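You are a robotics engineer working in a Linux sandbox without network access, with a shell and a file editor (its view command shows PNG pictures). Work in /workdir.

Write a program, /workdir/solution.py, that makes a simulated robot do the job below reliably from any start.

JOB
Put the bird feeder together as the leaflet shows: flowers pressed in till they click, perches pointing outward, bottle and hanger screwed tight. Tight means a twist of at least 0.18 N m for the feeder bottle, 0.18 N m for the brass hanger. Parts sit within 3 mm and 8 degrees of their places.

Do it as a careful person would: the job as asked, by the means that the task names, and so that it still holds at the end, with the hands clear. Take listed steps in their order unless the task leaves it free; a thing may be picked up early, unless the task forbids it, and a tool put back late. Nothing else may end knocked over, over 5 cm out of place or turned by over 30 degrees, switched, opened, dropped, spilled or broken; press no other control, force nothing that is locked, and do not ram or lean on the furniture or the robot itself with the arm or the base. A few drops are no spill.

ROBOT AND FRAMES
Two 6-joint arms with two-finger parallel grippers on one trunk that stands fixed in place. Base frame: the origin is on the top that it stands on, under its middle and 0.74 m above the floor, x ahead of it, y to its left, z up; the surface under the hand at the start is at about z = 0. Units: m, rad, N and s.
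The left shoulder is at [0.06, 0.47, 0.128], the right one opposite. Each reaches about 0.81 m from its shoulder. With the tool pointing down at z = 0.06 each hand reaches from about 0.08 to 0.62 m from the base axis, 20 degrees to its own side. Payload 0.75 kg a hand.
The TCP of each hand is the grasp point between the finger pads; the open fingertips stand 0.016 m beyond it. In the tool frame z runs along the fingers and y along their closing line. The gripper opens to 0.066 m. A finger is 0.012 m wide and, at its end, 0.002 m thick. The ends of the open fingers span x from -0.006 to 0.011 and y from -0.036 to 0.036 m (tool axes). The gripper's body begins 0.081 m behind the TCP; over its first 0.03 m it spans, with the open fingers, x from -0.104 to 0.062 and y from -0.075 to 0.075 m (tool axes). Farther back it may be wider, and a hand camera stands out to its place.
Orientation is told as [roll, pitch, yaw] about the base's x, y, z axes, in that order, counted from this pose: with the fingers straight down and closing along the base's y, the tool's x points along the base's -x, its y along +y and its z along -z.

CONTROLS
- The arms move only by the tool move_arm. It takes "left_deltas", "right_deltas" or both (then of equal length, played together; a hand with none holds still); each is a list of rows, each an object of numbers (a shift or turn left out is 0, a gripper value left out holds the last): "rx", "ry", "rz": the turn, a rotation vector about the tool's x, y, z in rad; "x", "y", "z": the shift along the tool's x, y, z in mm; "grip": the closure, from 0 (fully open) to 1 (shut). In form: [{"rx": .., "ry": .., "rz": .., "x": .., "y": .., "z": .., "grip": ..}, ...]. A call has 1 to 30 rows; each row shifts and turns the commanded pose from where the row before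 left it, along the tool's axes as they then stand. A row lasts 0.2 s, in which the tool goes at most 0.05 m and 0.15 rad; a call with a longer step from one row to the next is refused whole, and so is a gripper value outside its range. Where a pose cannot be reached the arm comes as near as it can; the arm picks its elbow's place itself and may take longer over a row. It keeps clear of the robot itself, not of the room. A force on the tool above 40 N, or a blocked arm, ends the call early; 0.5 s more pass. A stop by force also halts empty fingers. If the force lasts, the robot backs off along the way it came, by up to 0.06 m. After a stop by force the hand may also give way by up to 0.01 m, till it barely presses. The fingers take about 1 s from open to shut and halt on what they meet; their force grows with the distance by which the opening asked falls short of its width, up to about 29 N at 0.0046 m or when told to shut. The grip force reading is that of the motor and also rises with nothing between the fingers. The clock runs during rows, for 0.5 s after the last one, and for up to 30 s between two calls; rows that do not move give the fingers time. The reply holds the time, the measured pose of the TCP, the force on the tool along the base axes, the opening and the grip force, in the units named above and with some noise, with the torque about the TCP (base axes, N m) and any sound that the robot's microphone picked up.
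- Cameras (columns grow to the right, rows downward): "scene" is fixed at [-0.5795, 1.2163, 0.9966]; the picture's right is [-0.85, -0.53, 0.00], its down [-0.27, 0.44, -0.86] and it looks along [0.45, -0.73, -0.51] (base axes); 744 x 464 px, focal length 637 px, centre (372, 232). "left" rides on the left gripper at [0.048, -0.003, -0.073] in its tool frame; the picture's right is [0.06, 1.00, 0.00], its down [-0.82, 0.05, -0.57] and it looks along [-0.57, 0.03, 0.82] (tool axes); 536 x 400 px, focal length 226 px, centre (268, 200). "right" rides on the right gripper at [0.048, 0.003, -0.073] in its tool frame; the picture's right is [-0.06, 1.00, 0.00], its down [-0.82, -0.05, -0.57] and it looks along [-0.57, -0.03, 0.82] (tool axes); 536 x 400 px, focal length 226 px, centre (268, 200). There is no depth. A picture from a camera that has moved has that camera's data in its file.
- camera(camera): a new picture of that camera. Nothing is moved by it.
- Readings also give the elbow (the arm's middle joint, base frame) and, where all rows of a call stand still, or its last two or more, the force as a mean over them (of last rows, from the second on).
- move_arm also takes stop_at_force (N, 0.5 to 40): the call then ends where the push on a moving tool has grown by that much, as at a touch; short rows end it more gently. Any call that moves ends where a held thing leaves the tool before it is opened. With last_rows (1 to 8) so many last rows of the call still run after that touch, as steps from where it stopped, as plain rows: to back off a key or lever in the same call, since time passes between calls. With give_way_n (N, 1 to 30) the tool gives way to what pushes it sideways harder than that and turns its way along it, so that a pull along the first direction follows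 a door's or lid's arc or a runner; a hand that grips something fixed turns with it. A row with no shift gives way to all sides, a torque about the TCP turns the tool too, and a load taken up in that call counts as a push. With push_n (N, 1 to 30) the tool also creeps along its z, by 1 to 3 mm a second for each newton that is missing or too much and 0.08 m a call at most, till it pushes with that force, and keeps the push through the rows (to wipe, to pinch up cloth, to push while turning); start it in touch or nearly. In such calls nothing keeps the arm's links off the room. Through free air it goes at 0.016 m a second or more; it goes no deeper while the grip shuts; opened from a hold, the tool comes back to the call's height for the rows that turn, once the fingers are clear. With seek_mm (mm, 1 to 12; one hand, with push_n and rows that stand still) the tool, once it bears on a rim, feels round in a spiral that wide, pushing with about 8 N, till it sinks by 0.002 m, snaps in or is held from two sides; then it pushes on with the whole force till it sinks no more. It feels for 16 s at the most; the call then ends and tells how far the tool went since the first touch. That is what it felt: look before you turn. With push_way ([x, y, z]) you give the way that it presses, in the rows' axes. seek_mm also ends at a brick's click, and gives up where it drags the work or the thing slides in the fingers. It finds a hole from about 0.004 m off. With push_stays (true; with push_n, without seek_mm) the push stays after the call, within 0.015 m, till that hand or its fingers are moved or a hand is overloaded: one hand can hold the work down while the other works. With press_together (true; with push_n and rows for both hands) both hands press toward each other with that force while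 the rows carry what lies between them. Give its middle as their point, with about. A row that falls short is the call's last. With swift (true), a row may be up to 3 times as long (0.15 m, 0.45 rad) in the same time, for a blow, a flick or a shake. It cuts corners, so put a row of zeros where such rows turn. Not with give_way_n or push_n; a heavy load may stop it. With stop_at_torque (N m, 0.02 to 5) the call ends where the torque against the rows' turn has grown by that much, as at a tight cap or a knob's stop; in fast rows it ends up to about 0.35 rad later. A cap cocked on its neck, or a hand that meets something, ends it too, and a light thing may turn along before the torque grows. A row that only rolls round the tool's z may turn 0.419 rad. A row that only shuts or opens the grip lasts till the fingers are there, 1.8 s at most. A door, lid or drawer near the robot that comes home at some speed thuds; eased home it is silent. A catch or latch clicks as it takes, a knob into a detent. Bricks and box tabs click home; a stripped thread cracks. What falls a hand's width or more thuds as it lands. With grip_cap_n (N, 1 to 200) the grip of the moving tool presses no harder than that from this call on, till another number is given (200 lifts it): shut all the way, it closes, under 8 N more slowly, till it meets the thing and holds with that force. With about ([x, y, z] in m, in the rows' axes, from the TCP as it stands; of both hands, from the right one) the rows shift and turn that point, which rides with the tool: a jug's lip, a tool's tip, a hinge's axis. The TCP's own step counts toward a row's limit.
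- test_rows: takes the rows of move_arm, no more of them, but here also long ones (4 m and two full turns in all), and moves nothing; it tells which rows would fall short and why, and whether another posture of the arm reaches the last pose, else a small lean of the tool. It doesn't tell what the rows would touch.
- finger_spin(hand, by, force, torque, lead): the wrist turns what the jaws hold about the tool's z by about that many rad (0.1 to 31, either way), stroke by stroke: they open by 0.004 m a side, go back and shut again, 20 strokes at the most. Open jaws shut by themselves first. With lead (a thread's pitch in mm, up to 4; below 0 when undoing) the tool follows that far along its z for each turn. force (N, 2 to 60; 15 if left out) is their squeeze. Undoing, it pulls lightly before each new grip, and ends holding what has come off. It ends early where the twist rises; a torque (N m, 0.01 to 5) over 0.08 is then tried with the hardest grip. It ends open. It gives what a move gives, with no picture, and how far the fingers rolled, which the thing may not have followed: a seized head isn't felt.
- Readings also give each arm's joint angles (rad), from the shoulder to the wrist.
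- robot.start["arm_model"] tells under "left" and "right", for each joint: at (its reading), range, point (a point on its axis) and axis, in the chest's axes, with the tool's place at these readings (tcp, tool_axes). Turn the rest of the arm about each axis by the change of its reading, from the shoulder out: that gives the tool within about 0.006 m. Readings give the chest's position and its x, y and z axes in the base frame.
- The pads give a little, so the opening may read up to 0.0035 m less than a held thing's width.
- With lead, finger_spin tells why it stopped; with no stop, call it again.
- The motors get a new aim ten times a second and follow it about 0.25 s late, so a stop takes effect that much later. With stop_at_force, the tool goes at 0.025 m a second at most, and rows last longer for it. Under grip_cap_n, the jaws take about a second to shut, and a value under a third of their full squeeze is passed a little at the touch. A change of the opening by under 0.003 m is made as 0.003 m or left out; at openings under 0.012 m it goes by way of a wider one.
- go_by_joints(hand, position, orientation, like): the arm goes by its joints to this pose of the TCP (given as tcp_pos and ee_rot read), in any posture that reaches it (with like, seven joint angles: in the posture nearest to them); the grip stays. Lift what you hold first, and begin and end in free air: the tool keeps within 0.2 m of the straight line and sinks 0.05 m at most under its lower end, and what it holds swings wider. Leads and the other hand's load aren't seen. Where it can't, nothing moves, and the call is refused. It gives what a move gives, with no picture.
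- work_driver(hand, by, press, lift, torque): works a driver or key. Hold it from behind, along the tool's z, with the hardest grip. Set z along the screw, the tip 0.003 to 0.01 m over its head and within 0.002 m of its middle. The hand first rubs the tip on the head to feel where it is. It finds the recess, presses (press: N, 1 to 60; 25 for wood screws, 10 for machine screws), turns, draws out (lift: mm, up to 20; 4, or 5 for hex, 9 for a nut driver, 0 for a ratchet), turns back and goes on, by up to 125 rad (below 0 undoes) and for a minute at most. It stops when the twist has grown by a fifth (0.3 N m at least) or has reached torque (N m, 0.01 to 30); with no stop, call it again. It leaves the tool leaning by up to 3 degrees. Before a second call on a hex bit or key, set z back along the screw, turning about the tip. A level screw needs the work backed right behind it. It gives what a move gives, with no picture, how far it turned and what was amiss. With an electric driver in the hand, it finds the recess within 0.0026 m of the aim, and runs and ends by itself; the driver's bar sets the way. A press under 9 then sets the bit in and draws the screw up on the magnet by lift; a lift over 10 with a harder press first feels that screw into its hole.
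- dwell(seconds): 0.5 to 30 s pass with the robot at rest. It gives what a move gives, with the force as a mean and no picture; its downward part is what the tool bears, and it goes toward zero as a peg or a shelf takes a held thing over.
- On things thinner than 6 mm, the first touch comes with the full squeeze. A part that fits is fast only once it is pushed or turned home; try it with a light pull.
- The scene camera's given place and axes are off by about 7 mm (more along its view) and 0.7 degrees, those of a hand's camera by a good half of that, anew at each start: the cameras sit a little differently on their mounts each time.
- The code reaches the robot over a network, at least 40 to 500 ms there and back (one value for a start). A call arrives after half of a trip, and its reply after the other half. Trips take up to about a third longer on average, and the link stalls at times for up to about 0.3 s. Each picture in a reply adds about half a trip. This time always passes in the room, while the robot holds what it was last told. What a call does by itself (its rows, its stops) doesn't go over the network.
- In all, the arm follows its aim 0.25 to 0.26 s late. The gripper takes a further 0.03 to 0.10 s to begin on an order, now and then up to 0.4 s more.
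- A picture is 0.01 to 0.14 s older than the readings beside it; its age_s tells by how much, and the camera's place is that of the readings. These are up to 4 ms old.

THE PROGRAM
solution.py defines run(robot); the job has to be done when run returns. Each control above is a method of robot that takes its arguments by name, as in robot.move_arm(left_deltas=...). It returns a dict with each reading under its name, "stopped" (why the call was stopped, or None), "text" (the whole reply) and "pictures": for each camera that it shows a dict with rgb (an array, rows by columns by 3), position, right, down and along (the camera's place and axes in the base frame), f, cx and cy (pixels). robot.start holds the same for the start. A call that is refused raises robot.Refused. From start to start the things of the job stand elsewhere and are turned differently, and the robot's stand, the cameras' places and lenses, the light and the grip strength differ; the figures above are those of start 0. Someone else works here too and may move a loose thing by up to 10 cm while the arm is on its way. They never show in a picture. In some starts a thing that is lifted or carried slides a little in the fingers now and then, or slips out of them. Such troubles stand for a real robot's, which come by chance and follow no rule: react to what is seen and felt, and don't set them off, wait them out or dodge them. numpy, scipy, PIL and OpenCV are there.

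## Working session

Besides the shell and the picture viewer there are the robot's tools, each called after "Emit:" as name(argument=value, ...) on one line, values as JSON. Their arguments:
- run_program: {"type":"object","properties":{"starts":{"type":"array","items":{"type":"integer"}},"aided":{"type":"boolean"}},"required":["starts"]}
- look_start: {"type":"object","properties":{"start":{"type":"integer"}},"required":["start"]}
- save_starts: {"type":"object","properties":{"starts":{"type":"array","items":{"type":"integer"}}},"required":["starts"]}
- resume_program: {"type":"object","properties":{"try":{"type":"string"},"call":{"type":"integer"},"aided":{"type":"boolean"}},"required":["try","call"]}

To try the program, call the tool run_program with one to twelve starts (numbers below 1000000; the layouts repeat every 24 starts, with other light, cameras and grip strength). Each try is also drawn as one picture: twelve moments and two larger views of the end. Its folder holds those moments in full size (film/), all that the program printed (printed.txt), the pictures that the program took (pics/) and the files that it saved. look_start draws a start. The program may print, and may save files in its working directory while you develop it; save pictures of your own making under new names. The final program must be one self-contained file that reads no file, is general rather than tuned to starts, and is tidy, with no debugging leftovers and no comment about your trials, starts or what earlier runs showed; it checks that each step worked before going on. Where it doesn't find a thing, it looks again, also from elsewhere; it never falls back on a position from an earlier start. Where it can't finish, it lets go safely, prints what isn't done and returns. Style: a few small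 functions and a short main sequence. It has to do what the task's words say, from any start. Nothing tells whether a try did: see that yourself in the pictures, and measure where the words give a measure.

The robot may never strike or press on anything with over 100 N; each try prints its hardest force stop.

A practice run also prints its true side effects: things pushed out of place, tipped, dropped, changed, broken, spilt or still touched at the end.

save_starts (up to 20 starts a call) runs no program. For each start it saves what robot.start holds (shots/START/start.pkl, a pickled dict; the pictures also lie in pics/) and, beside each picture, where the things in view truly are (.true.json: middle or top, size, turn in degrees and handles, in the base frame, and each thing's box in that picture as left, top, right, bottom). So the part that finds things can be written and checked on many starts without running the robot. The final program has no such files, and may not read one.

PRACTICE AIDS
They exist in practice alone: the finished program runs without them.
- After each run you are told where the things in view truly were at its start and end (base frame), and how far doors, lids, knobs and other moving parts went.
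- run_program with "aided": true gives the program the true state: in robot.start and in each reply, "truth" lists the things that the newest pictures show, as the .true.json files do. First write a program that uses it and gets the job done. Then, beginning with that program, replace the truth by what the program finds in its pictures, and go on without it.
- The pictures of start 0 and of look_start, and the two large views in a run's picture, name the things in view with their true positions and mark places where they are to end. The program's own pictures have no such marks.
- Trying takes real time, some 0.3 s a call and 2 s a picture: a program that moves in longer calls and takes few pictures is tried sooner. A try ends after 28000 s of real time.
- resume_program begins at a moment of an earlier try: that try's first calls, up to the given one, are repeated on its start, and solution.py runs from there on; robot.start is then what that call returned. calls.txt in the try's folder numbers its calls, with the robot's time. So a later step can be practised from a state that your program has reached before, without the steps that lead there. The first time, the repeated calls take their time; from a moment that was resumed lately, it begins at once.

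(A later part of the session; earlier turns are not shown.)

View /workdir/runs/023_start41/film.png

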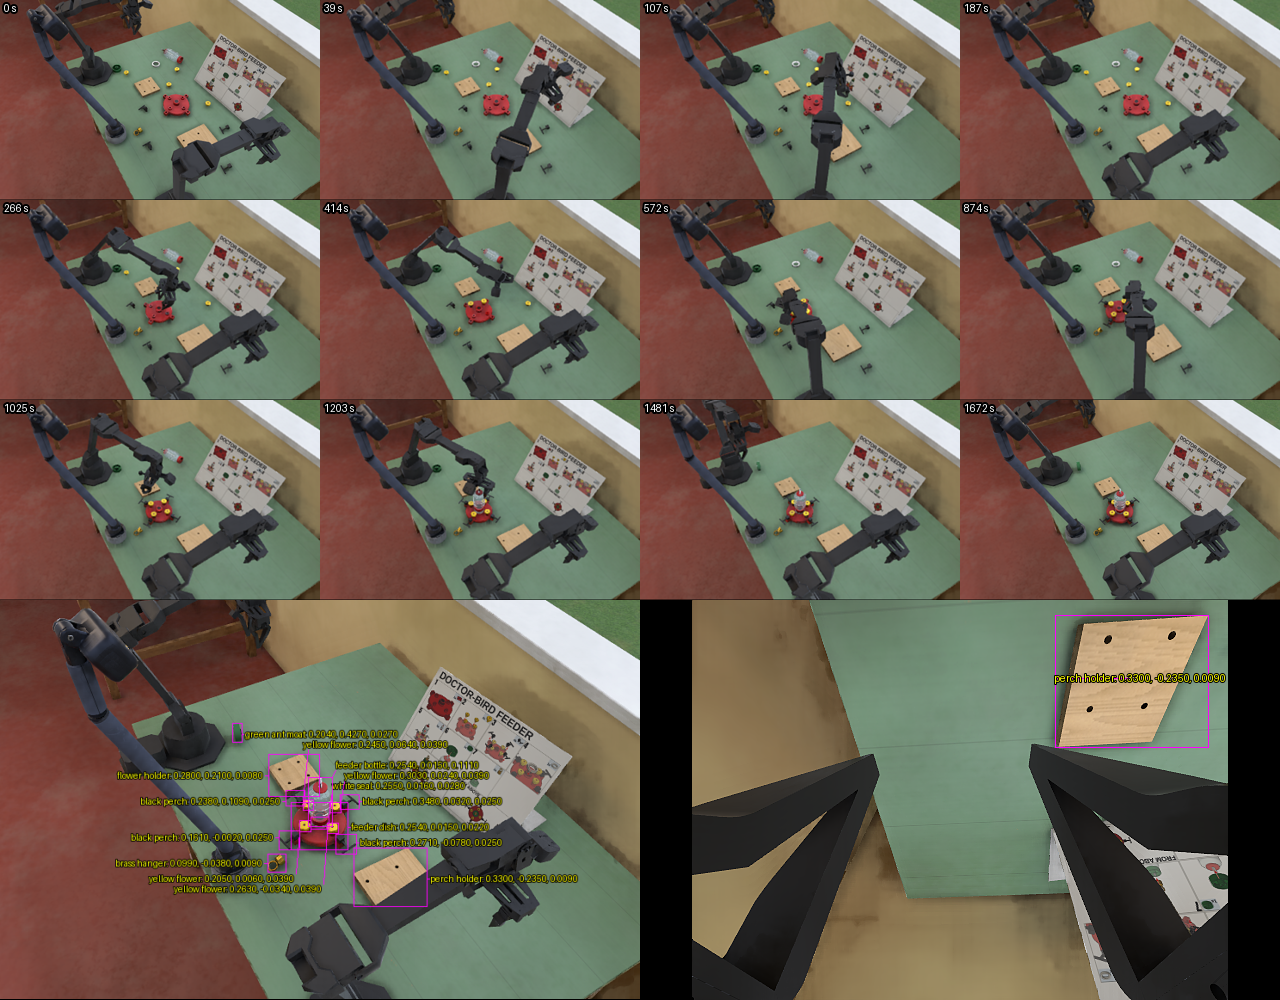

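```bash
cd /workdir; cat runs/023_start40/out.txt | cut -c1-170 | grep -v "stroke \[" | grep -v " dish \[" | sed -n 1,330p
```

```text
#55 site [250. -20.   0.] ['flower', 'perch', 'perch']
#57 plan flower [260.08  37.46  12.68] 0 left tilts 15 15 0 [355. 115.   0.]
#65 pick flower left miss [-0.33 -0.71  0.13] q 0.63 open 0.0264 29.5
#68 held flower [ 0.32 -0.48  0.85] [-0.03  0.07 -0.05] q 0.57 46 52 open 0.0264
#70 put [ 0.92  0.   -0.82] [3.3, -2.8, 0.8]
#72 site [250. -20.   0.] ['perch', 'perch']
#75 plan perch [167.84  17.65   8.51] 25 right tilts 10 10 128 [ 111.24 -109.03    1.27]
#82 pick perch right miss [-0.09  0.45  0.17] q 0.76 open 0.0149 28.7
#86 held perch [-0.64 -0.06  1.18] [ 0.36 -1.45 -0.45] q 0.85 58 66 open 0.0149
#88 put [ 0.97  0.34 -0.59] [-0.4, -4.6, -2.7]
#90 site [250. -20.   0.] ['perch']
#93 plan perch [197.49 -77.96   8.08] 25 right tilts 10 10 7 [ 172.64 -165.61    1.28]
#99 pick perch right miss [-0.37 -0.2  -0.47] q 0.75 open 0.0149 29.1
#103 held perch [-0.03  0.07  0.35] [ 0.02 -0.22  0.1 ] q 0.81 64 67 open 0.0149
#105 put [ 0.87 -0.35 -0.74] [-4.6, -4.6, -4.2]
#107 site [250. -20.   0.] []
#117 pick dish left miss [-0.15  0.63  0.46] q 0.85 open 0.0314 29.2
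#122 put [ 0.19 -0.61  0.41] [2.8, -2.6, 1.9]
#124 site [250. -20.   0.] []
#127 CHECKPOINT flower0 127
#129 plan flower [356.41 113.97  12.51] 0 left tilts 15 15 0 [293.29   4.52  26.64]
#136 pick flower left miss [ 0.68 -0.61 -0.32] q 0.63 open 0.0264 28.7
#140 held flower [ 0.37 -0.41  0.86] [-0.01  0.06  0.29] q 0.57 45 49 open 0.0264
#143 lined [ 0.56 -0.5   0.82]
#153 lower [-0.87 -0.36  3.27] [0.7, -0.2, 16.9]
#154 bear 16 [-0.46 -0.38  2.56] [4.0, -2.5, 15.1]
#155    TEXT move_arm heard: snap
#155 bear 24 [ 1.15 -1.29 -1.4 ] [7.4, -15.8, 25.2]
#159 in place flower [-0.15  0.01  0.26] [0.14 0.28 0.55] 0.64 55 colour 0.93 dish 0.82
#159 CHECKPOINT flower1 159
#162 plan flower [266.03 395.8   12.41] 0 left tilts 15 15 0 [224.18  23.05  26.85]
#165 SETBACK the flower is not where it was
#171 plan flower [483.87 369.68  12.4 ] 0 left tilts 15 15 0 [224.52  23.02  26.67]
#179 pick flower left miss [-0.31 -1.31 -1.12] q 0.65 open 0.0264 28.9
#182 held flower [ 0.47 -0.49  0.74] [ 0.01  0.06 -0.15] q 0.58 48 52 open 0.0264
#191 lined [ 0.59 -0.85 -1.12]
#194 lower [ 2.06 -1.51  8.54] [5.8, -9.8, 14.5]
#197 held flower [ 0.19 -0.01 -0.32] [ 0.01  0.05 -0.08] q 0.59 48 52 open 0.0264
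#204 lined [ 0.1   0.04 -0.29]
#213 lower [ 0.   -0.75  4.48] [-1.0, 2.7, 15.8]
#214    TEXT move_arm heard: snap
#214 bear 16 [-0.37 -0.7   0.02] [2.2, -1.9, 19.2]
#218 in place flower [ 0.13 -0.11  0.39] [ 0.1   0.12 -0.02] 0.63 53 colour 0.93 dish 0.8
#218 CHECKPOINT flower2 218
#222 plan flower [409.77 -98.13  12.39] 0 right tilts 15 15 1 [275.42 -63.13  27.07]
#230 pick flower right miss [ 0.97 -0.04 -0.42] q 0.61 open 0.0264 29.1
#234 held flower [2.06 0.13 0.54] [ 0.01  4.12 -0.07] q 0.63 41 51 open 0.0264
#236 lined [-0.34 -0.63  0.97]
#242 lower [-0.84 -0.63  7.06] [0.4, -0.4, 9.5]
#243 bear 16 [-1.   -0.95  3.68] [2.6, 4.4, 16.6]
#244    TEXT move_arm heard: snap
#244 bear 24 [-1.01 -0.38 -0.73] [6.8, 11.3, 28.4]
#248 in place flower [-0.27  0.12  0.53] [0.17 0.05 0.06] 0.63 54 colour 0.91 dish 0.8
#248 CHECKPOINT flower3 248
#252 plan flower [241.61 379.66   9.57] 58 left tilts 28 30 0 [207.37 -47.61  26.75]
#263 pick flower left miss [-1.27 -0.91 -3.04] q 0.63 open 0.0264 28.7
#267 held flower [-0.2  -0.28 -1.07] [ 0.01  0.   -0.01] q 0.59 49 48 open 0.0264
#272 lined [ 0.42 -1.02  0.15]
#279 lower [-1.57 -0.15  8.13] [-0.9, -0.8, 10.9]
#282 held flower [-0.05 -0.02  0.18] [0.01 0.   0.09] q 0.58 48 48 open 0.0264
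#289 lined [ 0.45 -0.23  0.67]
#294 lower [-0.94 -0.21  9.02] [-1.4, -1.9, 11.2]
#297 held flower [-0.03  0.01  0.07] [0.01 0.   0.09] q 0.57 47 47 open 0.0264
#306 lined [-1.53  1.94 -1.  ]
#310 lower [-2.3   3.59  9.88] [-0.7, -2.4, 10.4]
#313 held flower [-0.02 -0.01  0.06] [0.01 0.   0.08] q 0.58 48 48 open 0.0264
#320 lined [-0.09 -0.48 -0.91]
#324 lower [-1.95 -0.08  9.28] [0.1, -1.9, 9.5]
#327 held flower [-0.11  0.01  0.4 ] [0.01 0.   0.18] q 0.59 49 49 open 0.0264
#335 lined [-0.37  0.1  -0.05]
#341 lower [-2.18  0.06  7.96] [-0.4, 0.2, 11.5]
#342 bear 16 [ 1.06 -0.69  4.24] [2.5, -11.1, 14.7]
#343 bear 24 [ 4.03 -1.3   2.35] [2.8, -15.4, 23.7]
#344 bear 30 [10.8  -0.97 -1.17] [0.8, -18.3, 28.1]
#346 held flower [ 0.11 -0.29  0.81] [-0.    0.    0.27] q 0.07 6 6 open 0.0257
#346 over [ 19.32  -2.83 -11.36] [-1.71 -3.1  -1.19]
#346 SETBACK the flower has turned in the fingers
#349 held flower [-0.07  0.05 -0.34] [ 0.   -0.   -0.02] q 0.07 6 5 open 0.0257
#351 put [ 0.14 -1.97  3.83] [1.7, 2.2, -1.1]
#361 plan flower [222.79 361.94   9.42] 57 left tilts 27 30 0 [209.19 -52.46  26.66]
#372 pick flower left miss [-1.6   1.87 -2.52] q 0.65 open 0.0264 29.3
#375 held flower [ 0.1  -0.4   0.69] [-0.    0.01  0.07] q 0.6 50 51 open 0.0264
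#380 lined [0.15 0.3  0.7 ]
#387 lower [-1.59  0.33  6.87] [-0.3, -0.4, 9.8]
#388 bear 16 [ 3.39 -0.02  2.96] [1.2, -8.2, 15.2]
#389 bear 24 [ 6.98 -0.24  1.24] [4.0, -20.7, 25.0]
#390 bear 30 [ 25.76  -2.48 -19.49] [-0.1, -12.3, 24.0]
#392 held flower [ 2.93 -0.07  1.52] [-0.06  0.84  0.42] q 0.09 4 8 open 0.0257
#392 over [ 27.06  -3.01 -18.69] [-1.84 -6.54  0.4 ]
#392 SETBACK the flower has turned in the fingers
#394 held flower [ 3.01 -0.39  0.85] [ 0.04  1.06 -0.29] q 0.08 4 7 open 0.0257
#396 put [2.4  1.44 0.74] [-0.9, 0.0, 0.1]
#405 plan flower [244.06 372.31   9.2 ] 57 left tilts 27 30 0 [209.09 -54.08  26.56]
#416 pick flower left miss [-0.12 -1.39 -5.76] q 0.6 open 0.0264 28.8
#420 held flower [ 0.01 -0.51 -0.19] [0.01 0.   0.27] q 0.57 47 48 open 0.0264
#429 lined [-0.59 -0.11  3.41]
#436 lower [-4.43  2.03  9.54] [-0.5, -2.7, 9.4]
#439 held flower [ 0.06  0.01 -0.09] [0.01 0.   0.37] q 0.58 48 48 open 0.0264
#448 lined [ 1.4  -0.16 -1.43]
#455 lower [-1.47 -0.61  7.05] [-0.6, -0.2, 13.5]
#456 bear 16 [ 3.23 -1.13  1.62] [1.8, -13.8, 16.4]
#457 bear 24 [ 4.8  -1.22  0.29] [6.8, -25.7, 23.3]
#458 bear 30 [ 8.83 -1.51 -2.66] [5.7, -23.1, 25.8]
#460 held flower [ 3.6  -0.01 -1.69] [0.   8.69 0.03] q 0.57 26 51 open 0.0264
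#460 over [ 1.55 -0.61  1.08] [-0.73  6.63  0.9 ]
#463 in place flower [ 2.48 -0.02  1.33] [0.13 1.62 0.39] 0.6 52 colour 0.82 dish 0.6
#463 CHECKPOINT perch0 463
#467 plan perch [ 392.98 -487.24    7.26] 26 right tilts 26 0 3 [294.84 -88.49  11.46]
#475 pick perch right miss [-0.82 -0.22 -0.71] q 0.72 open 0.0149 29.4
#478 held perch [0.04 0.21 0.21] [ 0.07 -0.23 -0.07] q 0.64 56 60 open 0.0149
#481 lined [ 0.61 -0.23  1.43]
#492 lower [ 0.03 -0.1   0.55] [1.1, 2.3, 9.2]
#494 held perch [0.04 0.07 0.15] [ 0.03 -0.16  0.3 ] q 0.61 53 55 open 0.0149
#494 over [ 0.29 -0.3   0.66] [-0.16 -0.51  0.02]
#497 in place perch [ 0.18 -0.38 -0.34] [0.06 1.9  0.4 ] 0.65 77 colour 0.74 dish 0.68
#497 CHECKPOINT perch1 497
#500 plan perch [  99.17 -125.52    8.22] 26 right tilts 26 0 2 [183.52 -70.06  10.74]
#512 pick perch right miss [ 1.15 -0.75 -1.58] q 0.67 open 0.0149 28.9
#515 held perch [0.28 0.03 0.84] [ 0.06 -1.42  0.22] q 0.72 56 65 open 0.0149
#517 lined [-0.85  0.2   1.5 ]
#524 lower [-2.24 -1.02 11.66] [0.6, 5.5, 13.6]
#527 held perch [-0.04  0.03  0.06] [-0.01 -0.03  0.05] q 0.73 65 64 open 0.0149
#530 lined [-0.19  0.06  0.75]
#539 lower [-0.51 -3.17  9.29] [-1.0, 1.3, 17.0]
#542 held perch [-0.03  0.01  0.01] [-0.   -0.03 -0.06] q 0.73 65 65 open 0.0149
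#546 lined [0.24 0.48 1.25]
#553 lower [ 0.6  -0.79 11.52] [0.3, 4.5, 13.0]
#556 held perch [-0.01 -0.01  0.03] [-0.   -0.02 -0.02] q 0.74 66 66 open 0.0149
#560 lined [ 0.33 -0.17  1.46]
#570 lower [-0.27  0.4   8.81] [-0.5, -0.7, 18.7]
#572 held perch [ 0.02  0.06 -0.05] [-0.   -0.04  0.08] q 0.71 64 63 open 0.0149
#572 over [0.36 3.28 9.41] [0.41 0.35 3.7 ]
#575 held perch [-0.01 -0.04  0.05] [ 0.   -0.03 -0.11] q 0.75 67 68 open 0.0149
#580 lined [ 0.21 -0.11  0.95]
#591 lower [ 0.46 -4.75  8.07] [-1.2, 3.1, 19.2]
#593 held perch [ 0.02  0.02 -0.08] [ 0.01 -0.04  0.05] q 0.77 69 69 open 0.0149
#593 over [-2.03 -4.04 11.12] [-1.38  0.29  1.55]
#594 SETBACK the perch does not go down to its seat
#596 held perch [ 0.13  0.11 -0.03] [0.01 0.05 0.47] q 0.83 76 77 open 0.0149
#598 put [-0.2  -1.11  0.43] [1.1, 4.2, -2.2]
#605 plan perch [  98.21 -125.03    8.04] 25 right tilts 25 0 2 [183.04 -66.91  11.14]
#616 pick perch right miss [ 0.43  0.02 -2.26] q 0.75 open 0.0149 29.2
#619 held perch [0.24 0.09 0.36] [ 0.03 -0.22  0.66] q 0.69 58 63 open 0.0149
#624 lined [-0.42  0.45  0.53]
#630 lower [-0.99 -0.28 11.71] [1.3, 6.2, 13.7]
#633 held perch [ 0.15 -0.03 -0.05] [ 0.02 -0.19 -0.11] q 0.7 61 65 open 0.0149
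#639 lined [-0.15 -0.12  0.22]
#645 lower [-0.75 -0.79 11.91] [1.3, 2.5, 13.1]
#648 held perch [ 0.08  0.02 -0.03] [ 0.02 -0.16 -0.04] q 0.73 67 67 open 0.0149
#654 lined [ 0.7  -0.07  1.22]
#660 lower [ 1.96 -0.06 11.96] [0.4, 1.6, 11.8]
#663 held perch [0.04 0.   0.01] [ 0.01 -0.11  0.  ] q 0.71 65 65 open 0.0149
#667 lined [0.48 0.25 0.72]
#673 lower [-0.6   0.15 11.59] [0.5, 4.8, 14.6]
#676 held perch [-0.01  0.    0.05] [ 0.01 -0.08  0.  ] q 0.71 65 65 open 0.0149
#677 lined [-0.22  0.47  0.82]
#683 lower [-1.44 -0.87 12.08] [-0.4, 2.2, 12.2]
#684 SETBACK the perch does not go down to its seat
#686 held perch [-0.02  0.1   0.16] [ 0.03 -0.04  0.4 ] q 0.84 76 76 open 0.0149
#688 put [-0.12 -0.06  0.56] [0.0, 1.6, -0.9]
#695 plan perch [ 174.37 -185.08    6.81] 27 right tilts 27 0 2 [183.07 -66.52  11.31]
#708 pick perch right miss [ 0.6   1.19 -1.06] q 0.71 open 0.0149 28.5
#712 held perch [ 0.15  0.18 -0.06] [ 0.   -0.27 -0.  ] q 0.66 57 60 open 0.0149
#717 lined [ 0.85 -0.17  0.03]
#723 lower [ 0.17 -1.8  11.81] [1.2, 6.8, 13.8]
#726 held perch [-0.01 -0.01  0.1 ] [ 0.02 -0.18  0.1 ] q 0.69 60 61 open 0.0149
#727 lined [0.14 0.06 1.23]
#734 lower [-0.29 -0.65 11.99] [0.8, 4.1, 12.8]
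#737 held perch [-0.05 -0.03  0.12] [ 0.01 -0.15 -0.02] q 0.7 61 62 open 0.0149
#742 lined [0.12 0.26 1.16]
#749 lower [ 1.17 -1.04 11.31] [0.8, 5.1, 11.9]
#752 held perch [-0.   -0.    0.06] [ 0.   -0.11  0.06] q 0.67 60 59 open 0.0149
#754 lined [0.32 0.38 1.46]
#762 lower [-0.74  2.24 10.49] [0.3, 0.0, 14.0]
#765 held perch [-0.05 -0.04  0.13] [ 0.01 -0.1  -0.06] q 0.69 62 61 open 0.0149
#774 lined [0.1  0.33 1.22]
#783 lower [-0.89 -3.88 10.5 ] [-0.5, 2.3, 17.8]
#784 SETBACK the perch does not go down to its seat
#787 held perch [-0.12 -0.    0.19] [ 0.04 -0.06  0.25] q 0.86 76 77 open 0.0149
#789 put [-1.13  0.97  0.01] [0.9, 2.6, -1.0]
#798 plan perch [  96.31 -123.8     7.88] 25 right tilts 25 0 2 [182.62 -65.21  11.  ]
#810 pick perch right miss [-0.38 -0.87 -1.34] q 0.7 open 0.0149 28.8
#813 held perch [0.13 0.09 0.56] [ 0.01 -0.09  0.14] q 0.72 62 63 open 0.0149
#817 lined [ 0.09 -0.91 -0.17]
#822 lower [ 0.3  -1.21 11.71] [1.8, 6.0, 13.1]
#825 held perch [-0.05 -0.04  0.09] [ 0.01 -0.08 -0.09] q 0.77 67 67 open 0.0149
#827 lined [ 0.59 -0.22 -0.01]
#833 lower [ 0.83 -1.08 11.07] [1.2, 3.8, 13.6]
#836 held perch [-0.03 -0.02  0.06] [ 0.01 -0.06 -0.01] q 0.76 67 67 open 0.0149
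#838 lined [ 0.33 -0.21  0.77]
#844 lower [ 1.76 -1.14 11.13] [2.1, 5.8, 13.3]
#847 held perch [-0.04 -0.02  0.09] [ 0.01 -0.05 -0.03] q 0.75 66 66 open 0.0149
#850 lined [ 0.58 -0.17  0.55]
#856 lower [ 0.46  0.47 10.98] [1.1, 1.6, 13.7]
#859 held perch [ 0.04  0.01 -0.04] [ 0.01 -0.03  0.  ] q 0.73 65 65 open 0.0149
#860 lined [-0.45  0.26  0.48]
#866 lower [-0.04 -1.82 10.91] [1.1, 6.0, 12.7]
#867 SETBACK the perch does not go down to its seat
#869 held perch [ 0.13  0.06 -0.09] [ 0.04 -0.01  0.35] q 0.85 76 77 open 0.0149
#871 put [ 0.86 -0.51  0.3 ] [2.4, -6.2, -2.3]
#880 plan perch [  94.53 -124.22    7.91] 25 right tilts 25 0 2 [182.16 -63.83  10.92]
#890 pick perch right miss [-0.41 -1.28 -0.35] q 0.73 open 0.0149 28.9
#893 held perch [0.12 0.03 0.11] [ 0.01 -0.23  0.48] q 0.71 62 65 open 0.0149
#895 lined [ 0.01  0.06 -0.77]
#899 lower [ 0.64 -0.3  12.26] [0.3, 4.0, 11.4]
#902 held perch [0.04 0.01 0.04] [ 0.03 -0.15 -0.  ] q 0.74 66 67 open 0.0149
#903 lined [ 0.2  -0.13  0.94]
#909 lower [ 0.86 -0.77 12.17] [-0.1, -0.5, 12.1]
#912 held perch [-0.06  0.    0.13] [ 0.02 -0.11 -0.06] q 0.74 66 68 open 0.0149
#915 lined [ 0.43 -0.87  0.73]
#925 lower [ 1.46 -0.39  0.39] [1.3, 3.2, 6.3]
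#927 held perch [ 0.12 -0.05 -0.06] [-0.   -0.1  -0.18] q 0.68 62 63 open 0.0149
#927 over [1.35 3.34 0.26] [ 1.21 -1.4   4.04]
#930 in place perch [-0.06  2.67  0.67] [-1.01  1.44  4.1 ] 0.7 85 colour 0.59 dish 0.62
#930 CHECKPOINT perch2 930
#933 plan perch [ 174.39 -184.23    7.32] 25 right tilts 25 0 1 [224.13  43.3   11.  ]
#942 pick perch right miss [-0.24 -1.14 -1.73] q 0.69 open 0.0149 29.6
#946 held perch [ 0.19  0.15 -0.12] [-0.01 -0.26  0.03] q 0.7 63 67 open 0.0149
#949 lined [0.23 0.6  0.21]
#958 lower [-0.63  0.6   0.59] [2.3, 5.5, 5.4]
#960 held perch [ 0.27  0.24 -0.25] [ 0.01 -0.16  0.73] q 0.67 59 63 open 0.0149
#960 over [0.31 0.73 0.27] [ 0.56 -0.73 -1.  ]
#963 in place perch [-0.41  0.54  0.8 ] [-0.08 -0.35 -0.29] 0.74 88 colour 0.72 dish 0.7
#963 CHECKPOINT perch3 963
#966 plan perch [ 566.12 -161.89    7.1 ] 26 right tilts 19 19 None [ 499.8  -201.97    1.49]
#977 pick perch right miss [-2.41  1.74  2.29] q 0.68 open 0.0149 29.2
#981 held perch [0.81 0.04 0.61] [-0.    0.29 -0.38] q 0.82 129 130 open 0.0149
#983 put [ 0.25  3.37 -2.45] [-1.6, -0.6, -0.3]
#988 plan perch [ 487.42 -187.72    7.81] 26 right tilts 26 0 0 [326.91   0.44  10.99]
#998 pick perch right miss [-0.83  1.96  2.24] q 0.65 open 0.0149 29.0
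#1001 held perch [0.36 0.18 2.12] [-0.02 -0.24 -0.18] q 0.66 60 63 open 0.0149
#1009 lined [-0.49  0.33 -0.29]
#1019 lower [ 0.01 -0.53 -0.47] [2.7, 6.2, 8.0]
#1021 held perch [ 0.22  0.03 -0.13] [-0.02 -0.21  0.07] q 0.66 58 60 open 0.0149
#1021 over [ 0.34 -0.09 -0.13] [ 1.11 -0.01  0.02]
#1024 in place perch [ 0.08 -0.48 -0.3 ] [ 0.35 -0.02  0.05] 0.72 88 colour 0.71 dish 0.71
#1027 in place perch [-0.41  0.32 -0.79] [-0.13 -0.03  0.15] 0.37 12 colour 0.56 dish 0.71
#1029 in place perch [ 0.51  0.08 -2.47] [-0.18  0.84  0.03] 0.72 72 colour 0.86 dish 0.69
#1029 in place perch [0.2  0.65 2.4 ] [-0.27  0.12  1.02] 0.49 26 colour 0.71 dish 0.69
#1029 in place perch [-0.16  0.89  0.79] [-0.08 -0.6   0.08] 0.73 86 colour 0.72 dish 0.71
#1029 in place perch [ 0.13 -0.05 -0.52] [0.12 0.64 0.19] 0.68 58 colour 0.57 dish 0.7
#1029 CHECKPOINT seal0 1029
#1031 plan seal [143.    90.91   7.43] 0 left tilts 0 0 0 [252.98 -31.79  25.01]
#1043 pick seal left miss [-2.82 -2.6  -4.07] q 0.78 open 0.0472 7.2
#1047 held seal [ 1.11 -0.41  0.58] [ 0.06  0.03 -1.  ] q 0.78 193 194 open 0.0472
#1056 lined [-0.43  2.2   5.29]
#1060 lower [-0.5   3.79 22.37] [-3.6, 10.3, 2.1]
#1063 held seal [ 0.03  0.01 -0.04] [ 0.03  0.02 -0.03] q 0.78 191 190 open 0.0472
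#1072 lined [-0.62  1.9   3.21]
#1082 lower [-2.55  4.74 15.45] [-0.2, 1.6, 10.6]
#1085 held seal [ 0.11  0.46 -2.56] [ 4.31 -2.47  0.1 ] q 0.79 139 195 open 0.0479
#1094 lined [-0.4  -0.14  0.28]
#1107 lower [-1.07 -0.06  0.72] [2.3, -2.8, 7.8]
#1109 held seal [ 0.01 -0.03 -1.04] [ 0.25 -0.15 -1.73] q 0.47 117 127 open 0.0482
#1109 over [-0.51  0.28  3.12] [-0.97 -0.22  2.23]
#1112 in place seal [-0.46 -0.37  0.48] [ 0.27 -0.56  0.65] 0.51 106 colour 0.67 dish 0.63
#1112 CHECKPOINT bottle0 1112
#1115 plan bottle [401.23 462.46  27.7 ] 90 left tilts 33 60 None [ 100. -125.    0.]
#1124 pick bottle left miss [ 0.68 -2.66 -6.55] q 0.64 open 0.066 0.0
#1125 SETBACK the bottle was not gripped as meant
#1129 plan bottle [400.79 462.66  27.41] 90 left tilts 33 60 None [ 100. -125.    0.]
#1139 pick bottle left miss [-0.1  -1.63 -6.73] q 0.63 open 0.0561 28.6
#1143 held bottle [-1.8  -0.5  -0.39] [-0.03 -0.14 -0.49] q 0.68 259 260 open 0.0561
#1145 put [-3.41 -1.81  1.65] [0.0, -1.2, -0.8]
#1150 plan bottle [ 100.33 -129.29   77.93] 1 right tilts 1 0 0 [252.59 -30.9   40.01]
#1158 pick bottle right miss [-0.32 -0.51 -0.77] q 0.69 open 0.0568 29.2
#1163 held bottle [ 0.47  0.03 -0.5 ] [-0.87  0.74  1.43] q 0.6 208 209 open 0.0568
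#1165 lined [ 1.18 -0.74  0.62]
#1168 lower [ 1.7  -0.34 10.97] [5.8, 12.5, 17.7]
#1169 borne [254.21 -33.95 154.8 ] q5 -2.838 F [1.4, 5.9, 16.9] twist 0.014 open 0.0568 29.3 brace [1.8, -0.2, -0.4]
#1171 first turn [256.82 -34.71 150.14] q5 2.799 F [6.7, 13.1, 16.5] twist 0.056 open 0.0564 28.7 brace [0.9, -0.8, 0.6]
#1172 held bottle [-0.37  0.   -0.91] [0.23 0.78 0.43] q 0.53 183 187 open 0.0564
#1172 over [-0.73 -0.21  6.66] [-0.51  0.05 34.78]
#1176 in place bottle [ 0.08 -0.09 -0.45] [-0.09 -0.1  -0.33] 0.44 113 colour 0.97 dish 0.59
#1181 regrip miss [-0.98 -0.    1.23]
#1183 regripped [253.39 -36.23 149.4 ] q5 -2.8 F [2.0, 3.4, 0.5] twist -0.01 open 0.0571 17.3 brace [0.8, -0.4, 0.1]
#1193 regrip miss [-0.79  0.47  0.94]
#1195 regripped [254.19 -36.34 146.54] q5 -2.8 F [1.2, 4.2, 0.6] twist -0.051 open 0.0564 17.2 brace [0.3, -0.2, -0.4]
#1207 regrip miss [-0.62 -0.26  0.09]
#1209 regripped [253.23 -38.29 145.15] q5 -2.799 F [-4.9, -9.5, -1.4] twist -0.005 open 0.0571 17.1 brace [0.4, 0.5, -1.0]
#1218 in place perch [0.23 0.45 0.89] [-0.2   0.27  1.64] 0.46 27 colour 0.76 dish 0.61
#1218 in place perch [0.12 0.72 0.9 ] [-0.46  0.56  1.44] 0.59 43 colour 0.71 dish 0.62
#1218 in place perch [-0.02  0.67 -0.08] [-0.32  0.2   0.95] 0.7 61 colour 0.66 dish 0.62
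#1218 in place perch [0.1  0.62 0.08] [-0.29  0.37  0.74] 0.63 42 colour 0.49 dish 0.62
#1218 CHECKPOINT moat0 1218
#1221 plan moat [188.   427.16  10.22] 0 left tilts 30 30 0 [251.15 -39.67 158.37]
#1231 pick moat left miss [ 2.76 -4.2  -4.39] q 0.96 open 0.0531 13.2
#1235 held moat [-0.07 -0.3   1.75] [  0.7  -33.51   1.9 ] q 0.84 44 225 open 0.0531
#1244 lined [-1.36 -0.23  4.11]
#1247 lower [-4.3  -0.83 36.64] [-1.9, 4.4, 3.1]
#1250 held moat [-0.02 -0.03  0.07] [-0.    0.07 -0.05] q 0.85 228 229 open 0.0531
#1259 lined [-1.25 -1.1   1.73]
#1262 lower [-3.45 -2.52 33.78] [0.0, 0.3, 4.9]
#1265 held moat [-0.04  0.01  0.06] [-0.01  0.13 -0.01] q 0.85 229 228 open 0.0531
#1274 lined [-1.99 -1.31  2.79]
#1277 lower [-2.65 -2.41 35.27] [2.6, -0.6, 6.8]
#1280 held moat [-0.01 -0.01 -0.03] [ 0.01  0.07 -0.08] q 0.85 229 229 open 0.0531
#1289 lined [-2.21 -0.74  4.94]
#1293 lower [-5.82 -1.39 35.51] [0.6, 2.1, 4.6]
#1296 held moat [ 0.   -0.   -0.01] [-0.    0.06 -0.05] q 0.86 231 231 open 0.0531
#1305 lined [-2.31 -1.08  3.78]
#1313 lower [-7.12 -3.38 31.81] [3.9, -3.3, 7.8]
#1314 SETBACK the moat does not go down to its seat
#1317 held moat [0.8  0.12 1.07] [0.09 5.48 0.79] q 0.29 58 77 open 0.0521
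#1319 STOP move_arm stopped in row 8 (left hand): the force on the tool passed its limit at 44 N (the readings are from after the stop); the commanded pose is now the mea
#1319 put [ -2.87 -11.03  18.46] [1.5, -0.4, 2.8]
#1442 TROUBLE no moat is to be found
```

```bash
cd /workdir; cat runs/023_start38/out.txt | cut -c1-150 | grep -v "stroke \[" | grep -v " dish \[" | grep -v "in place" | awk '!(/ held /) || /hanger|moat/' | sed -n 1,330p
```

```text
#55 site [290.  60.   0.] []
#65 pick dish left miss [ 0.74 -0.42 -0.32] q 0.86 open 0.0312 33.4
#71 put [0.   2.1  0.23] [9.5, -16.7, 6.7]
#73 site [290.  60.   0.] []
#76 CHECKPOINT flower0 76
#78 plan flower [236.12 188.95  12.55] 0 left tilts 15 15 3 [265.45 101.38  26.22]
#87 pick flower left miss [-1.85 -0.22 -1.67] q 0.63 open 0.0264 32.8
#94 lined [-0.13 -0.18 -0.34]
#104    TEXT move_arm heard: snap
#104 lower [ 2.16 -0.01  0.41] [2.3, -3.5, 14.9]
#108 CHECKPOINT flower1 108
#111 plan flower [423.   326.24  12.39] 0 left tilts 15 15 2 [334.37  82.53  26.96]
#119 pick flower left miss [-0.7  -0.45 -0.91] q 0.63 open 0.0262 33.6
#130 lined [-0.3  -0.36 -0.93]
#137 lower [ 0.93 -0.25  3.7 ] [9.2, -12.7, 16.3]
#138    TEXT move_arm heard: snap
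#138 bear 16 [ 1.02 -0.26 -0.48] [-8.0, 10.0, 15.2]
#142 CHECKPOINT flower2 142
#145 plan flower [485.55 325.11  12.39] 0 left tilts 15 15 1 [316.    14.05  26.58]
#151 pick flower left miss [-0.02  0.24 -0.31] q 0.63 open 0.0264 32.6
#157 lined [ 0.41 -0.83 -0.05]
#164 lower [-1.25  0.35  6.2 ] [0.0, -2.6, 14.2]
#165 bear 16 [-0.64 -0.06  3.99] [6.9, -15.1, 16.6]
#166    TEXT move_arm heard: snap
#166 bear 24 [ 1.78 -0.09 -0.56] [13.0, -25.4, 27.2]
#170 CHECKPOINT flower3 170
#173 plan flower [180.74 398.21  12.41] 0 left tilts 15 15 0 [247.5   32.19  26.9 ]
#182 pick flower left miss [-0.85 -1.01 -0.26] q 0.64 open 0.0264 32.6
#194 lined [0.18 0.94 0.58]
#197 lower [0.29 0.51 8.15] [-1.0, -0.5, 7.1]
#202 lined [-0.17  0.19 -1.04]
#206 lower [0.73 0.9  7.66] [1.1, -6.8, 13.7]
#207 bear 16 [0.83 0.9  7.56] [0.0, -2.8, 22.7]
#208    TEXT move_arm heard: snap
#208 bear 24 [ 0.48  0.52 -0.3 ] [4.1, -9.2, 25.1]
#212 CHECKPOINT perch0 212
#215 plan perch [ 306.66 -336.12    8.54] 26 right tilts 26 0 1 [331.77 -11.24  10.81]
#221 pick perch right miss [-0.72  0.02 -1.15] q 0.75 open 0.0148 32.7
#233 lined [-0.43  0.27  0.64]
#241 lower [1.28 1.28 9.13] [3.9, 4.3, 15.4]
#249 lined [-0.06 -0.76 -0.2 ]
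#258 lower [ 0.96 -0.17  0.08] [4.4, 3.9, 6.0]
#260 over [ 0.68 -0.01 -0.28] [ 0.03 -0.34  0.62]
#263 CHECKPOINT perch1 263
#266 plan perch [ 425.12 -280.81    8.49] 25 right tilts 25 0 0 [221.33  16.73   9.49]
#275 pick perch right miss [-1.2   0.43  0.41] q 0.82 open 0.0148 32.9
#282 lined [ 0.42 -0.07  0.87]
#290 lower [ 1.57 -1.36  7.99] [2.8, 9.2, 15.3]
#292 over [ 1.1  -0.53  8.61] [-0.22  0.17  1.62]
#297 lined [-0.05 -0.1   0.98]
#307 lower [ 1.89 -0.28 -0.89] [1.3, 4.1, 6.7]
#309 over [ 1.77 -0.33 -0.86] [-0.28  0.02  0.47]
#312 CHECKPOINT perch2 312
#315 plan perch [148.5  -70.49   7.99] 26 left tilts 11 15 1 [252.33 125.63   9.21]
#327 pick perch left miss [-2.19 -0.55 -2.07] q 0.7 open 0.0148 33.1
#333 lined [ 0.15  0.61 -0.25]
#338 lower [ 0.12  0.61 11.43] [2.6, -2.4, 11.9]
#343 lined [-0.32 -0.41  0.18]
#349 lower [-0.09 -0.45 11.49] [2.5, -4.3, 16.8]
#355 lined [0.44 0.18 1.33]
#361 lower [ 0.08 -0.06 10.98] [1.8, -3.3, 10.8]
#370 lined [ 0.61 -0.23  0.62]
#375 lower [ 0.1   0.72 11.71] [2.9, -7.5, 14.2]
#380 lined [ 0.51 -0.11  1.2 ]
#387 lower [-0.29 -1.02 11.45] [3.7, -7.4, 17.3]
#388 SETBACK the perch does not go down to its seat
#392 put [-2.69  0.28 -1.82] [-0.1, -2.4, -1.7]
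#401 plan perch [149.24 -71.37   8.37] 26 left tilts 11 15 1 [251.6  125.95  10.67]
#408 pick perch left miss [-2.58 -0.28 -0.6 ] q 0.71 open 0.0148 33.3
#413 lined [0.36 0.18 0.13]
#426 lower [0.43 0.23 2.26] [2.2, -4.6, 22.3]
#428 over [0.4  0.2  1.96] [-0.03 -0.74  0.6 ]
#431 CHECKPOINT perch3 431
#438 plan perch [449.2  -72.64   7.35] 27 left tilts 42 15 0 [361.11  95.83  10.65]
#447 pick perch left miss [-1.72  2.47 -0.38] q 0.8 open 0.0148 33.0
#459 lined [-0.1   0.71  1.09]
#469 lower [ 0.08 -0.16  0.41] [1.1, -2.6, 5.9]
#471 over [0.07 0.65 1.03] [0.54 0.1  0.14]
#479 CHECKPOINT seal0 479
#481 plan seal [399.35 219.39   5.81] 0 left tilts 0 0 0 [291.15  56.49  24.7 ]
#490 pick seal left miss [ 0.6   0.74 -2.12] q 0.79 open 0.046 7.3
#497 lined [ 0.63 -0.04 -0.27]
#509 lower [-1.09 -1.19  0.97] [1.7, -3.4, 7.0]
#511 over [ 0.3  -0.67  3.99] [ 0.96 -0.81  2.36]
#514 CHECKPOINT bottle0 514
#517 plan bottle [338.79 467.92  27.89] 90 left tilts 50 40 None [340. 475.   0.]
#526 pick bottle left miss [ 1.18 -0.42 -1.04] q 0.44 open 0.0568 32.6
#532 put [-1.31 -0.8   0.03] [-6.1, -2.5, -3.9]
#536 plan bottle [338.27 475.95  76.12] 0 left tilts 0 0 0 [290.93  56.17  39.66]
#547 pick bottle left miss [-0.72  0.79 -1.34] q 0.63 open 0.0562 33.0
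#559 lined [ 1.01 -0.32 -3.41]
#562 lower [-0.32 -1.03  9.56] [5.1, -10.8, 20.0]
#563 borne [292.9   56.16 153.27] q5 -2.778 F [3.9, -10.5, 22.4] twist 0.134 open 0.056 33.6 brace [-0.8, 1.0, 0.4]
#565 first turn [297.28  57.17 150.41] q5 2.789 F [-6.0, 12.4, 3.0] twist 0.066 open 0.056 32.9 brace [0.0, 0.6, 0.1]
#566 over [-0.24 -0.62  6.96] [-0.25 -0.06 49.65]
#577 regrip miss [ 0.53 -0.92  0.96]
#579 regripped [299.18  57.69 150.07] q5 -2.804 F [-3.4, 5.2, 0.0] twist -0.056 open 0.0568 17.6 brace [-0.6, -1.1, 0.4]
#591 regrip miss [ 0.99 -0.62  1.01]
#593 regripped [299.67  57.89 147.28] q5 -2.807 F [-1.4, -1.2, 0.6] twist 0.021 open 0.0566 17.7 brace [-0.3, -0.2, 0.0]
#604 regrip miss [ 0.52 -0.8   0.92]
#606 regripped [299.77  58.   144.28] q5 -2.807 F [0.2, -1.4, -0.5] twist -0.039 open 0.0568 17.7 brace [0.8, 0.5, 1.1]
#621 SETBACK the left arm is blocked on its way
#623    TEXT move_arm left hand out of reach, approached as far as the arm can: row 1 (row 1: joint 5 at its end (1 is at the shoulder); short by 0.00
#652 CHECKPOINT moat0 652
#654 plan moat [192.14 518.4   10.42] 0 left tilts 15 15 0 [300.45  59.78 158.69]
#660 pick moat left miss [-1.37  0.14 -1.56] q 0.92 open 0.0532 15.7
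#664 held moat [-0.13  0.44  0.87] [-0.04  0.17 -0.12] q 0.76 228 231 open 0.0528
#667 lined [ 0.15 -0.4  -0.27]
#685 lower [ 0.04 -0.38  0.86] [4.2, -6.4, 13.3]
#687 held moat [ 0.   -0.   -0.06] [-0.03 -0.04 -0.25] q 0.77 231 230 open 0.0528
#687 over [-0.27 -0.53  1.02] [0.07 0.25 0.7 ]
#690 CHECKPOINT hanger0 690
#694 plan hanger [ 494.5  -233.32    8.93] 108 right tilts 53 40 None [195.21 -98.01   3.38]
#701 pick hanger right miss [-1.7   0.32 -0.46] q 0.72 open 0.0248 33.0
#705 held hanger [ 1.38  0.92 -1.31] [ 3.28  0.44 -2.86] q 0.57 85 104 open 0.0246
#707 put [-1.32  0.77 -1.3 ] [-0.6, -0.3, -1.9]
#712 plan hanger [196.93 -97.73  22.72] 0 right tilts 0 15 None [ 190.   -101.02    3.38]
#719 pick hanger right miss [-1.4  -0.69 -0.75] q 0.54 open 0.0248 33.2
#722 held hanger [ 0.04  1.02 -0.33] [ 0.21  0.09 -0.15] q 0.76 75 78 open 0.0248
#724 put [-0.86 -0.95 -1.16] [0.9, 4.5, 1.4]
#729 plan hanger [190.74 -98.47  22.55] 1 right tilts 1 15 None [ 190.   -101.02    3.38]
#735 pick hanger right miss [-0.42  1.18 -0.42] q 0.64 open 0.0248 33.6
#739 held hanger [-0.47  0.98 -0.86] [ 0.04 -0.02  3.47] q 0.61 64 62 open 0.0244
#741 put [-1.08 -0.94 -0.81] [-2.2, -5.3, -1.1]
#746 plan hanger [190.83 -99.05  22.66] 1 right tilts 1 15 None [ 190.   -101.02    3.38]
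#754 pick hanger right miss [ 1.41 -0.59 -0.31] q 0.58 open 0.0246 33.7
#758 held hanger [-0.56  1.03  0.21] [ 0.08 -0.16  0.96] q 0.74 75 75 open 0.0246
#760 put [-0.99 -2.36 -1.29] [4.5, 13.6, 3.3]
#765 plan hanger [190.76 -99.49  22.46] 1 right tilts 1 15 None [ 190.   -101.02    3.38]
#773 pick hanger right miss [-0.99  0.93  0.12] q 0.64 open 0.0248 33.1
#777 held hanger [-0.28  0.83 -0.54] [ 0.02 -0.02 -0.25] q 0.75 76 77 open 0.0248
#779 put [-1.73 -1.48 -1.03] [-2.4, -9.8, -3.1]
#784 plan hanger [191.45 -98.37  22.44] 1 right tilts 1 15 None [ 190.   -101.02    3.38]
#794 pick hanger right miss [-1.78 -0.14  0.04] q 0.62 open 0.0248 33.4
#798 held hanger [ 0.53  0.87 -0.7 ] [ 0.1   0.14 -0.09] q 0.77 76 78 open 0.0248
#800 put [-1.68 -1.81 -1.05] [-2.5, -7.9, -2.2]
#802 SETBACK the hanger could not be got into the right grip
#808 plan hanger [192.25 -97.94  22.56] 1 right tilts 1 15 None [ 190.   -101.02    3.38]
#817 pick hanger right miss [-1.8   0.68  0.47] q 0.66 open 0.0248 32.8
#820 held hanger [0.52 0.7  6.08] [-0.04  0.03  0.64] q 0.62 59 47 open 0.0248
#822 put [-1.38 -3.22 -1.24] [1.3, 7.7, 3.8]
#827 plan hanger [190.68 -98.11  22.47] 0 right tilts 0 15 None [ 190.   -101.02    3.38]
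#835 pick hanger right miss [-1.07  1.12  0.88] q 0.6 open 0.0248 33.2
#839 held hanger [-0.13  0.81 -0.68] [-0.09 -0.   -0.02] q 0.77 80 79 open 0.0248
#841 put [-1.41 -2.66 -1.  ] [3.2, 11.0, 5.8]
#846 plan hanger [192.6  -98.9   22.83] 1 right tilts 1 15 None [ 190.   -101.02    3.38]
#855 pick hanger right miss [ 0.31 -1.06  1.26] q 0.63 open 0.0248 32.9
#859 held hanger [-0.84  0.98 -0.2 ] [-0.03 -0.23  0.09] q 0.73 75 77 open 0.0248
#861 put [-1.27 -4.02 -1.25] [1.0, 6.0, 2.8]
#866 plan hanger [191.08 -97.44  22.56] 0 right tilts 0 15 None [ 190.   -101.02    3.38]
#874 pick hanger right miss [-1.43  1.43  0.23] q 0.63 open 0.0248 32.8
#878 held hanger [-0.46  0.78 -0.45] [ 0.06 -0.07 -0.52] q 0.77 77 78 open 0.0248
#880 put [-1.46 -3.47 -1.01] [3.9, 12.8, 7.3]
#885 plan hanger [191.87 -96.69  22.73] 1 right tilts 1 15 None [ 190.   -101.02    3.38]
#895 pick hanger right miss [ 0.65 -0.22  1.77] q 0.62 open 0.0248 33.3
#899 held hanger [-0.38  0.93  0.02] [ 0.04 -0.12  0.82] q 0.68 70 72 open 0.0248
#901 put [-0.96 -3.93 -0.78] [0.9, 3.8, 3.8]
#906 plan hanger [189.47 -99.17  22.59] 0 right tilts 0 15 None [ 190.   -101.02    3.38]
#917 pick hanger right miss [0.02 1.17 1.03] q 0.62 open 0.0248 32.6
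#921 held hanger [-0.19  0.56 -0.58] [-0.11 -0.06 -1.43] q 0.75 73 74 open 0.0248
#923 put [-1.17 -3.49 -0.97] [0.6, 1.3, 3.3]
#925 SETBACK the hanger could not be got into the right grip
#954 plan hanger [191.55 -97.66  22.63] 0 right tilts 0 15 None [ 190.   -101.02    3.38]
#965 pick hanger right miss [-1.29  1.29  1.33] q 0.63 open 0.0248 33.1
#969 held hanger [-0.41  0.87 -0.78] [ 0.18 -0.02 -0.2 ] q 0.79 78 78 open 0.0248
#971 put [-0.97 -2.43 -1.1 ] [1.7, 8.0, 7.5]
#976 plan hanger [191.33 -98.51  22.36] 2 left tilts 2 0 2 [300.37  60.21 184.14]
#986 pick hanger left miss [0.68 1.5  0.18] q 0.68 open 0.0248 33.0
#991 held hanger [ 0.22  0.63 -0.72] [ 0.3  -0.21  1.75] q 0.64 72 80 open 0.0248
#996 lined [-0.47  0.19  1.12]
#1006 lower [ 0.16 -0.54  2.96] [10.1, -20.2, 12.0]
#1007 borne [299.91  60.15 201.22] q5 -2.83 F [1.2, -3.4, 15.0] twist -0.022 open 0.0248 33.2 brace [0.3, -0.3, -1.3]
#1009 first turn [299.81  60.57 199.4 ] q5 2.791 F [1.2, -3.6, 13.0] twist 0.087 open 0.0248 33.1 brace [-0.2, -0.4, -0.3]
#1010 held hanger [-0.25  0.08 -0.85] [ 0.25 -0.17 -1.  ] q 0.63 71 67 open 0.0248
#1010 over [ 0.06 -0.97  2.6 ] [ 0.46 -0.26 38.33]
#1020 regrip miss [ 0.6  -0.63  0.6 ]
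#1022 regripped [298.81  63.54 202.97] q5 -2.8 F [-0.1, -1.8, -0.3] twist 0.038 open 0.0248 32.7 brace [0.5, -0.3, -1.1]
#1033 regrip miss [ 0.14 -0.84 -0.02]
#1035 regripped [299.21  63.04 202.37] q5 -2.8 F [0.4, -1.9, -0.1] twist -0.048 open 0.0246 33.5 brace [1.2, -0.2, 0.3]
#1046 regrip miss [0.95 0.22 0.66]
#1048 regripped [299.11  62.75 200.66] q5 -2.799 F [5.9, -10.4, 5.9] twist -0.003 open 0.0232 32.7 brace [-0.3, -0.1, -0.4]
#1059 regrip miss [-0.29  0.22  0.52]
#1061 regripped [298.3   63.55 199.37] q5 -2.806 F [0.4, -2.2, 0.0] twist -0.022 open 0.024 32.7 brace [0.6, -0.2, 0.2]
```

```bash
cd /workdir; cat dev/tr.py dev/rel.py dev/show.py; cat dev/t7.py | head -60
```

```text
# tr.py run from to [names]
from lib import *
run=os.path.basename(glob.glob(f'/workdir/runs/{sys.argv[1]}*')[0]); a,b=int(sys.argv[2]),int(sys.argv[3]); names=sys.argv[4:]
st,L=pickle.load(open(f'/workdir/runs/{run}/rec.pkl','rb')); base=pickle.load(open(f'/workdir/runs/{run}/fits.pkl','rb'))[0]
for n in range(a,b+1):
    name,k,d=L[n-1-base]
    if isinstance(d,str): print(n,d); continue
    if name=='camera':
        print(n,'camera',k['camera'],[(t['name'].split()[-1],np.round(np.array(t['centre'])*1000,1).tolist(),{x:t[x] for x in t if x not in('name','centre','size','box','handles','top')}) for t in d.get('truth',[]) if any(x in t['name'] for x in names)]); continue
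    h='left' if 'left_deltas' in k or k.get('hand')=='left' else 'right'; o='left' if h=='right' else 'right'
    print(n,name[:4],h,len(k.get(h+'_deltas',[])),{x:v for x,v in k.items() if x in('push_n','grip_cap_n','stop_at_torque','seek_mm')},np.array(d[h+'_tcp_pos'])*1000,'q5',d[h+'_joint angles'][6],'F',d[h+'_ft_force'],'T',d[h+'_torque'],'op',d[h+'_opening'],'|',np.array(d[o+'_tcp_pos'])*1000,d[o+'_ft_force'],d[o+'_torque'][2])
from lib import *
for r in sys.argv[1:]:
    run=os.path.basename(glob.glob(f'/workdir/runs/{r}*')[0]); print(run)
    st,L=pickle.load(open(f'/workdir/runs/{run}/rec.pkl','rb')); base=pickle.load(open(f'/workdir/runs/{run}/fits.pkl','rb'))[0]
    last=None
    for i,(n,k,d) in enumerate(L):
        if n!='camera' or isinstance(d,str): continue
        t={x['name'].split()[-1]:x for x in d.get('truth',[])}
        if 'dish' in t and 'bottle' in t and norm2(t) if (norm2:=lambda t:np.hypot(*(np.array(t['dish']['centre'])-t['bottle']['centre'])[:2])<.02) else 0:
            h=t.get('hanger'); s=(round(t['dish']['yaw']),t['dish']['tilt'],(t['bottle']['yaw']-t['dish']['yaw'])%360,t['bottle']['tilt'],t['bottle']['foot_top_z'], h and ((h['yaw']-t['bottle']['yaw'])%360,h['tilt'],h['foot_top_z'],np.round((np.array(h['centre'])-t['bottle']['centre'])[:2]*1000).tolist()))
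            if s!=last: print(i+1+base,t['dish']['centre'][:2],*s)
            last=s
# show.py run calls... [r=radius] [c=x,y] [s=scale] [n=cols] [f=0]
from lib import *; from sol import *
a=[int(x) for x in sys.argv[2:] if '=' not in x]; o=dict(x.split('=') for x in sys.argv[2:] if '=' in x)
r=int(o.get('r',0)); c=eval(o.get('c','(268,185)')); s=float(o.get('s',1 if not r else 250/r)); ims=[]
run=os.path.basename(glob.glob(f'/workdir/runs/{sys.argv[1]}*')[0])
st,L=pickle.load(open(f'/workdir/runs/{run}/rec.pkl','rb')); fp=f'/workdir/runs/{run}/fits.pkl'; base,F=pickle.load(open(fp,'rb')) if os.path.exists(fp) else (0,[])
cams=[i+1+base for i,x in enumerate(L) if x[0]=='camera']; a=[max(k for k in cams if k<=n) for n in a]
for n in a:
    _,k,d=L[n-1-base]; D=unpack(d)['pictures'][k['camera']]; im=D['rgb']
    p=Picture.__new__(Picture); p.f=D['f']; p.middle=np.array([D['cx'],D['cy']])-.5; p.view=p.eye=np.eye(4); p.size=im.shape[:2]
    im=crop(im,c,r,s,.75) if r else cv2.resize(im,None,fx=s,fy=s); off=np.array(c)-r if r else 0; done=[]
    for _,name,T,q,su in sorted([f for f in F if f[0]==n and o.get('f')!='0'],key=lambda f:-f[3]*f[4]):
        kind=getattr(S,name.upper()); ce=apply(T,kind.centre)
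        if any(k2 is kind and norm(ce-c2)<kind.radius for k2,c2 in done): continue
        done.append((kind,ce))
        for col,P,N in p.expected_edges(kind,T.astype(float)):
            for u in (p.project(P,T)[0]-off)*s:
                if abs(u).max()<1e4: cv2.circle(im,(int(round(u[0])),int(round(u[1]))),1 if s>1.5 else 0,(0,255,255),-1)
    ims.append(im)
grid(ims,min(int(o.get('n',3)),len(ims)),'/workdir/v.png',a)
from t1 import *
from scipy.spatial import cKDTree
def state(run,ckn,n):
    _,(w,*_)=ck(f'{run}/ck_{ckn}.pkl'); st,L=load(run); base=pickle.load(open(f'/workdir/runs/{run}/fits.pkl','rb'))[0]
    for i in range(n-base,0,-1):
        if L[i-1][0]!='camera' and not isinstance(L[i-1][2],str):
            for a in w.arms: a.read(L[i-1][2])
            break
    p=None
    if L[n-1-base][0]=='camera': a=w.arms[L[n-1-base][1]['camera']=='right']; p=Picture(a,L[n-1-base][2]['pictures'][a.name])
    return w,p
def wire(im,p,pieces,T,s,col=(0,255,255)):
    for piece in pieces:
        px,d=p.project(piece,T)
        if d.min()>.01: cv2.polylines(im,[cv2.convexHull(((px+.5)*s).astype(np.int32))],True,col,1)
if __name__=='__main__':
    ims=[]
    for run,c,n in (('016_start2','moat',191),('016_start2','bottle',173),('016_start6','bottle',149),('016_start6','bottle',145)):
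        w,p=state(run,c,n); o=p.arm.other; s=1.6
        im=cv2.resize((255*(p.rgb/255.)**.55).astype(np.uint8),None,fx=s,fy=s,interpolation=cv2.INTER_CUBIC)
        wire(im,p,WRIST+finger(1,o.opening)+finger(-1,o.opening),o.tool,s); ims.append(im)
    grid(ims,2,'/workdir/v.png')
    for run,ns in (('016_start2',(106,107,142,149,153)),('016_start6',(105,106,138))):
        for n in ns:
            w,p=state(run,'bottle',n); l,r=w.arms; T=r.tool; c=w.dish.T[:3,3]
            pts=apply(T,np.array([(-.002,0,.0164),(.065,0,-.061),(.078,0,-.08),(.063,0,-.072)]))
            print(run,n,'lean',180-tilt(T)/DEG,'r',norm((pts-c)[:,:2],axis=1)*1000,'z',pts[:,2]*1000,'gap',cKDTree(apply(T,hand_points(66))).query(apply(l.tool,hand_points(round(l.opening*1000))))[0].min()*1000)
```

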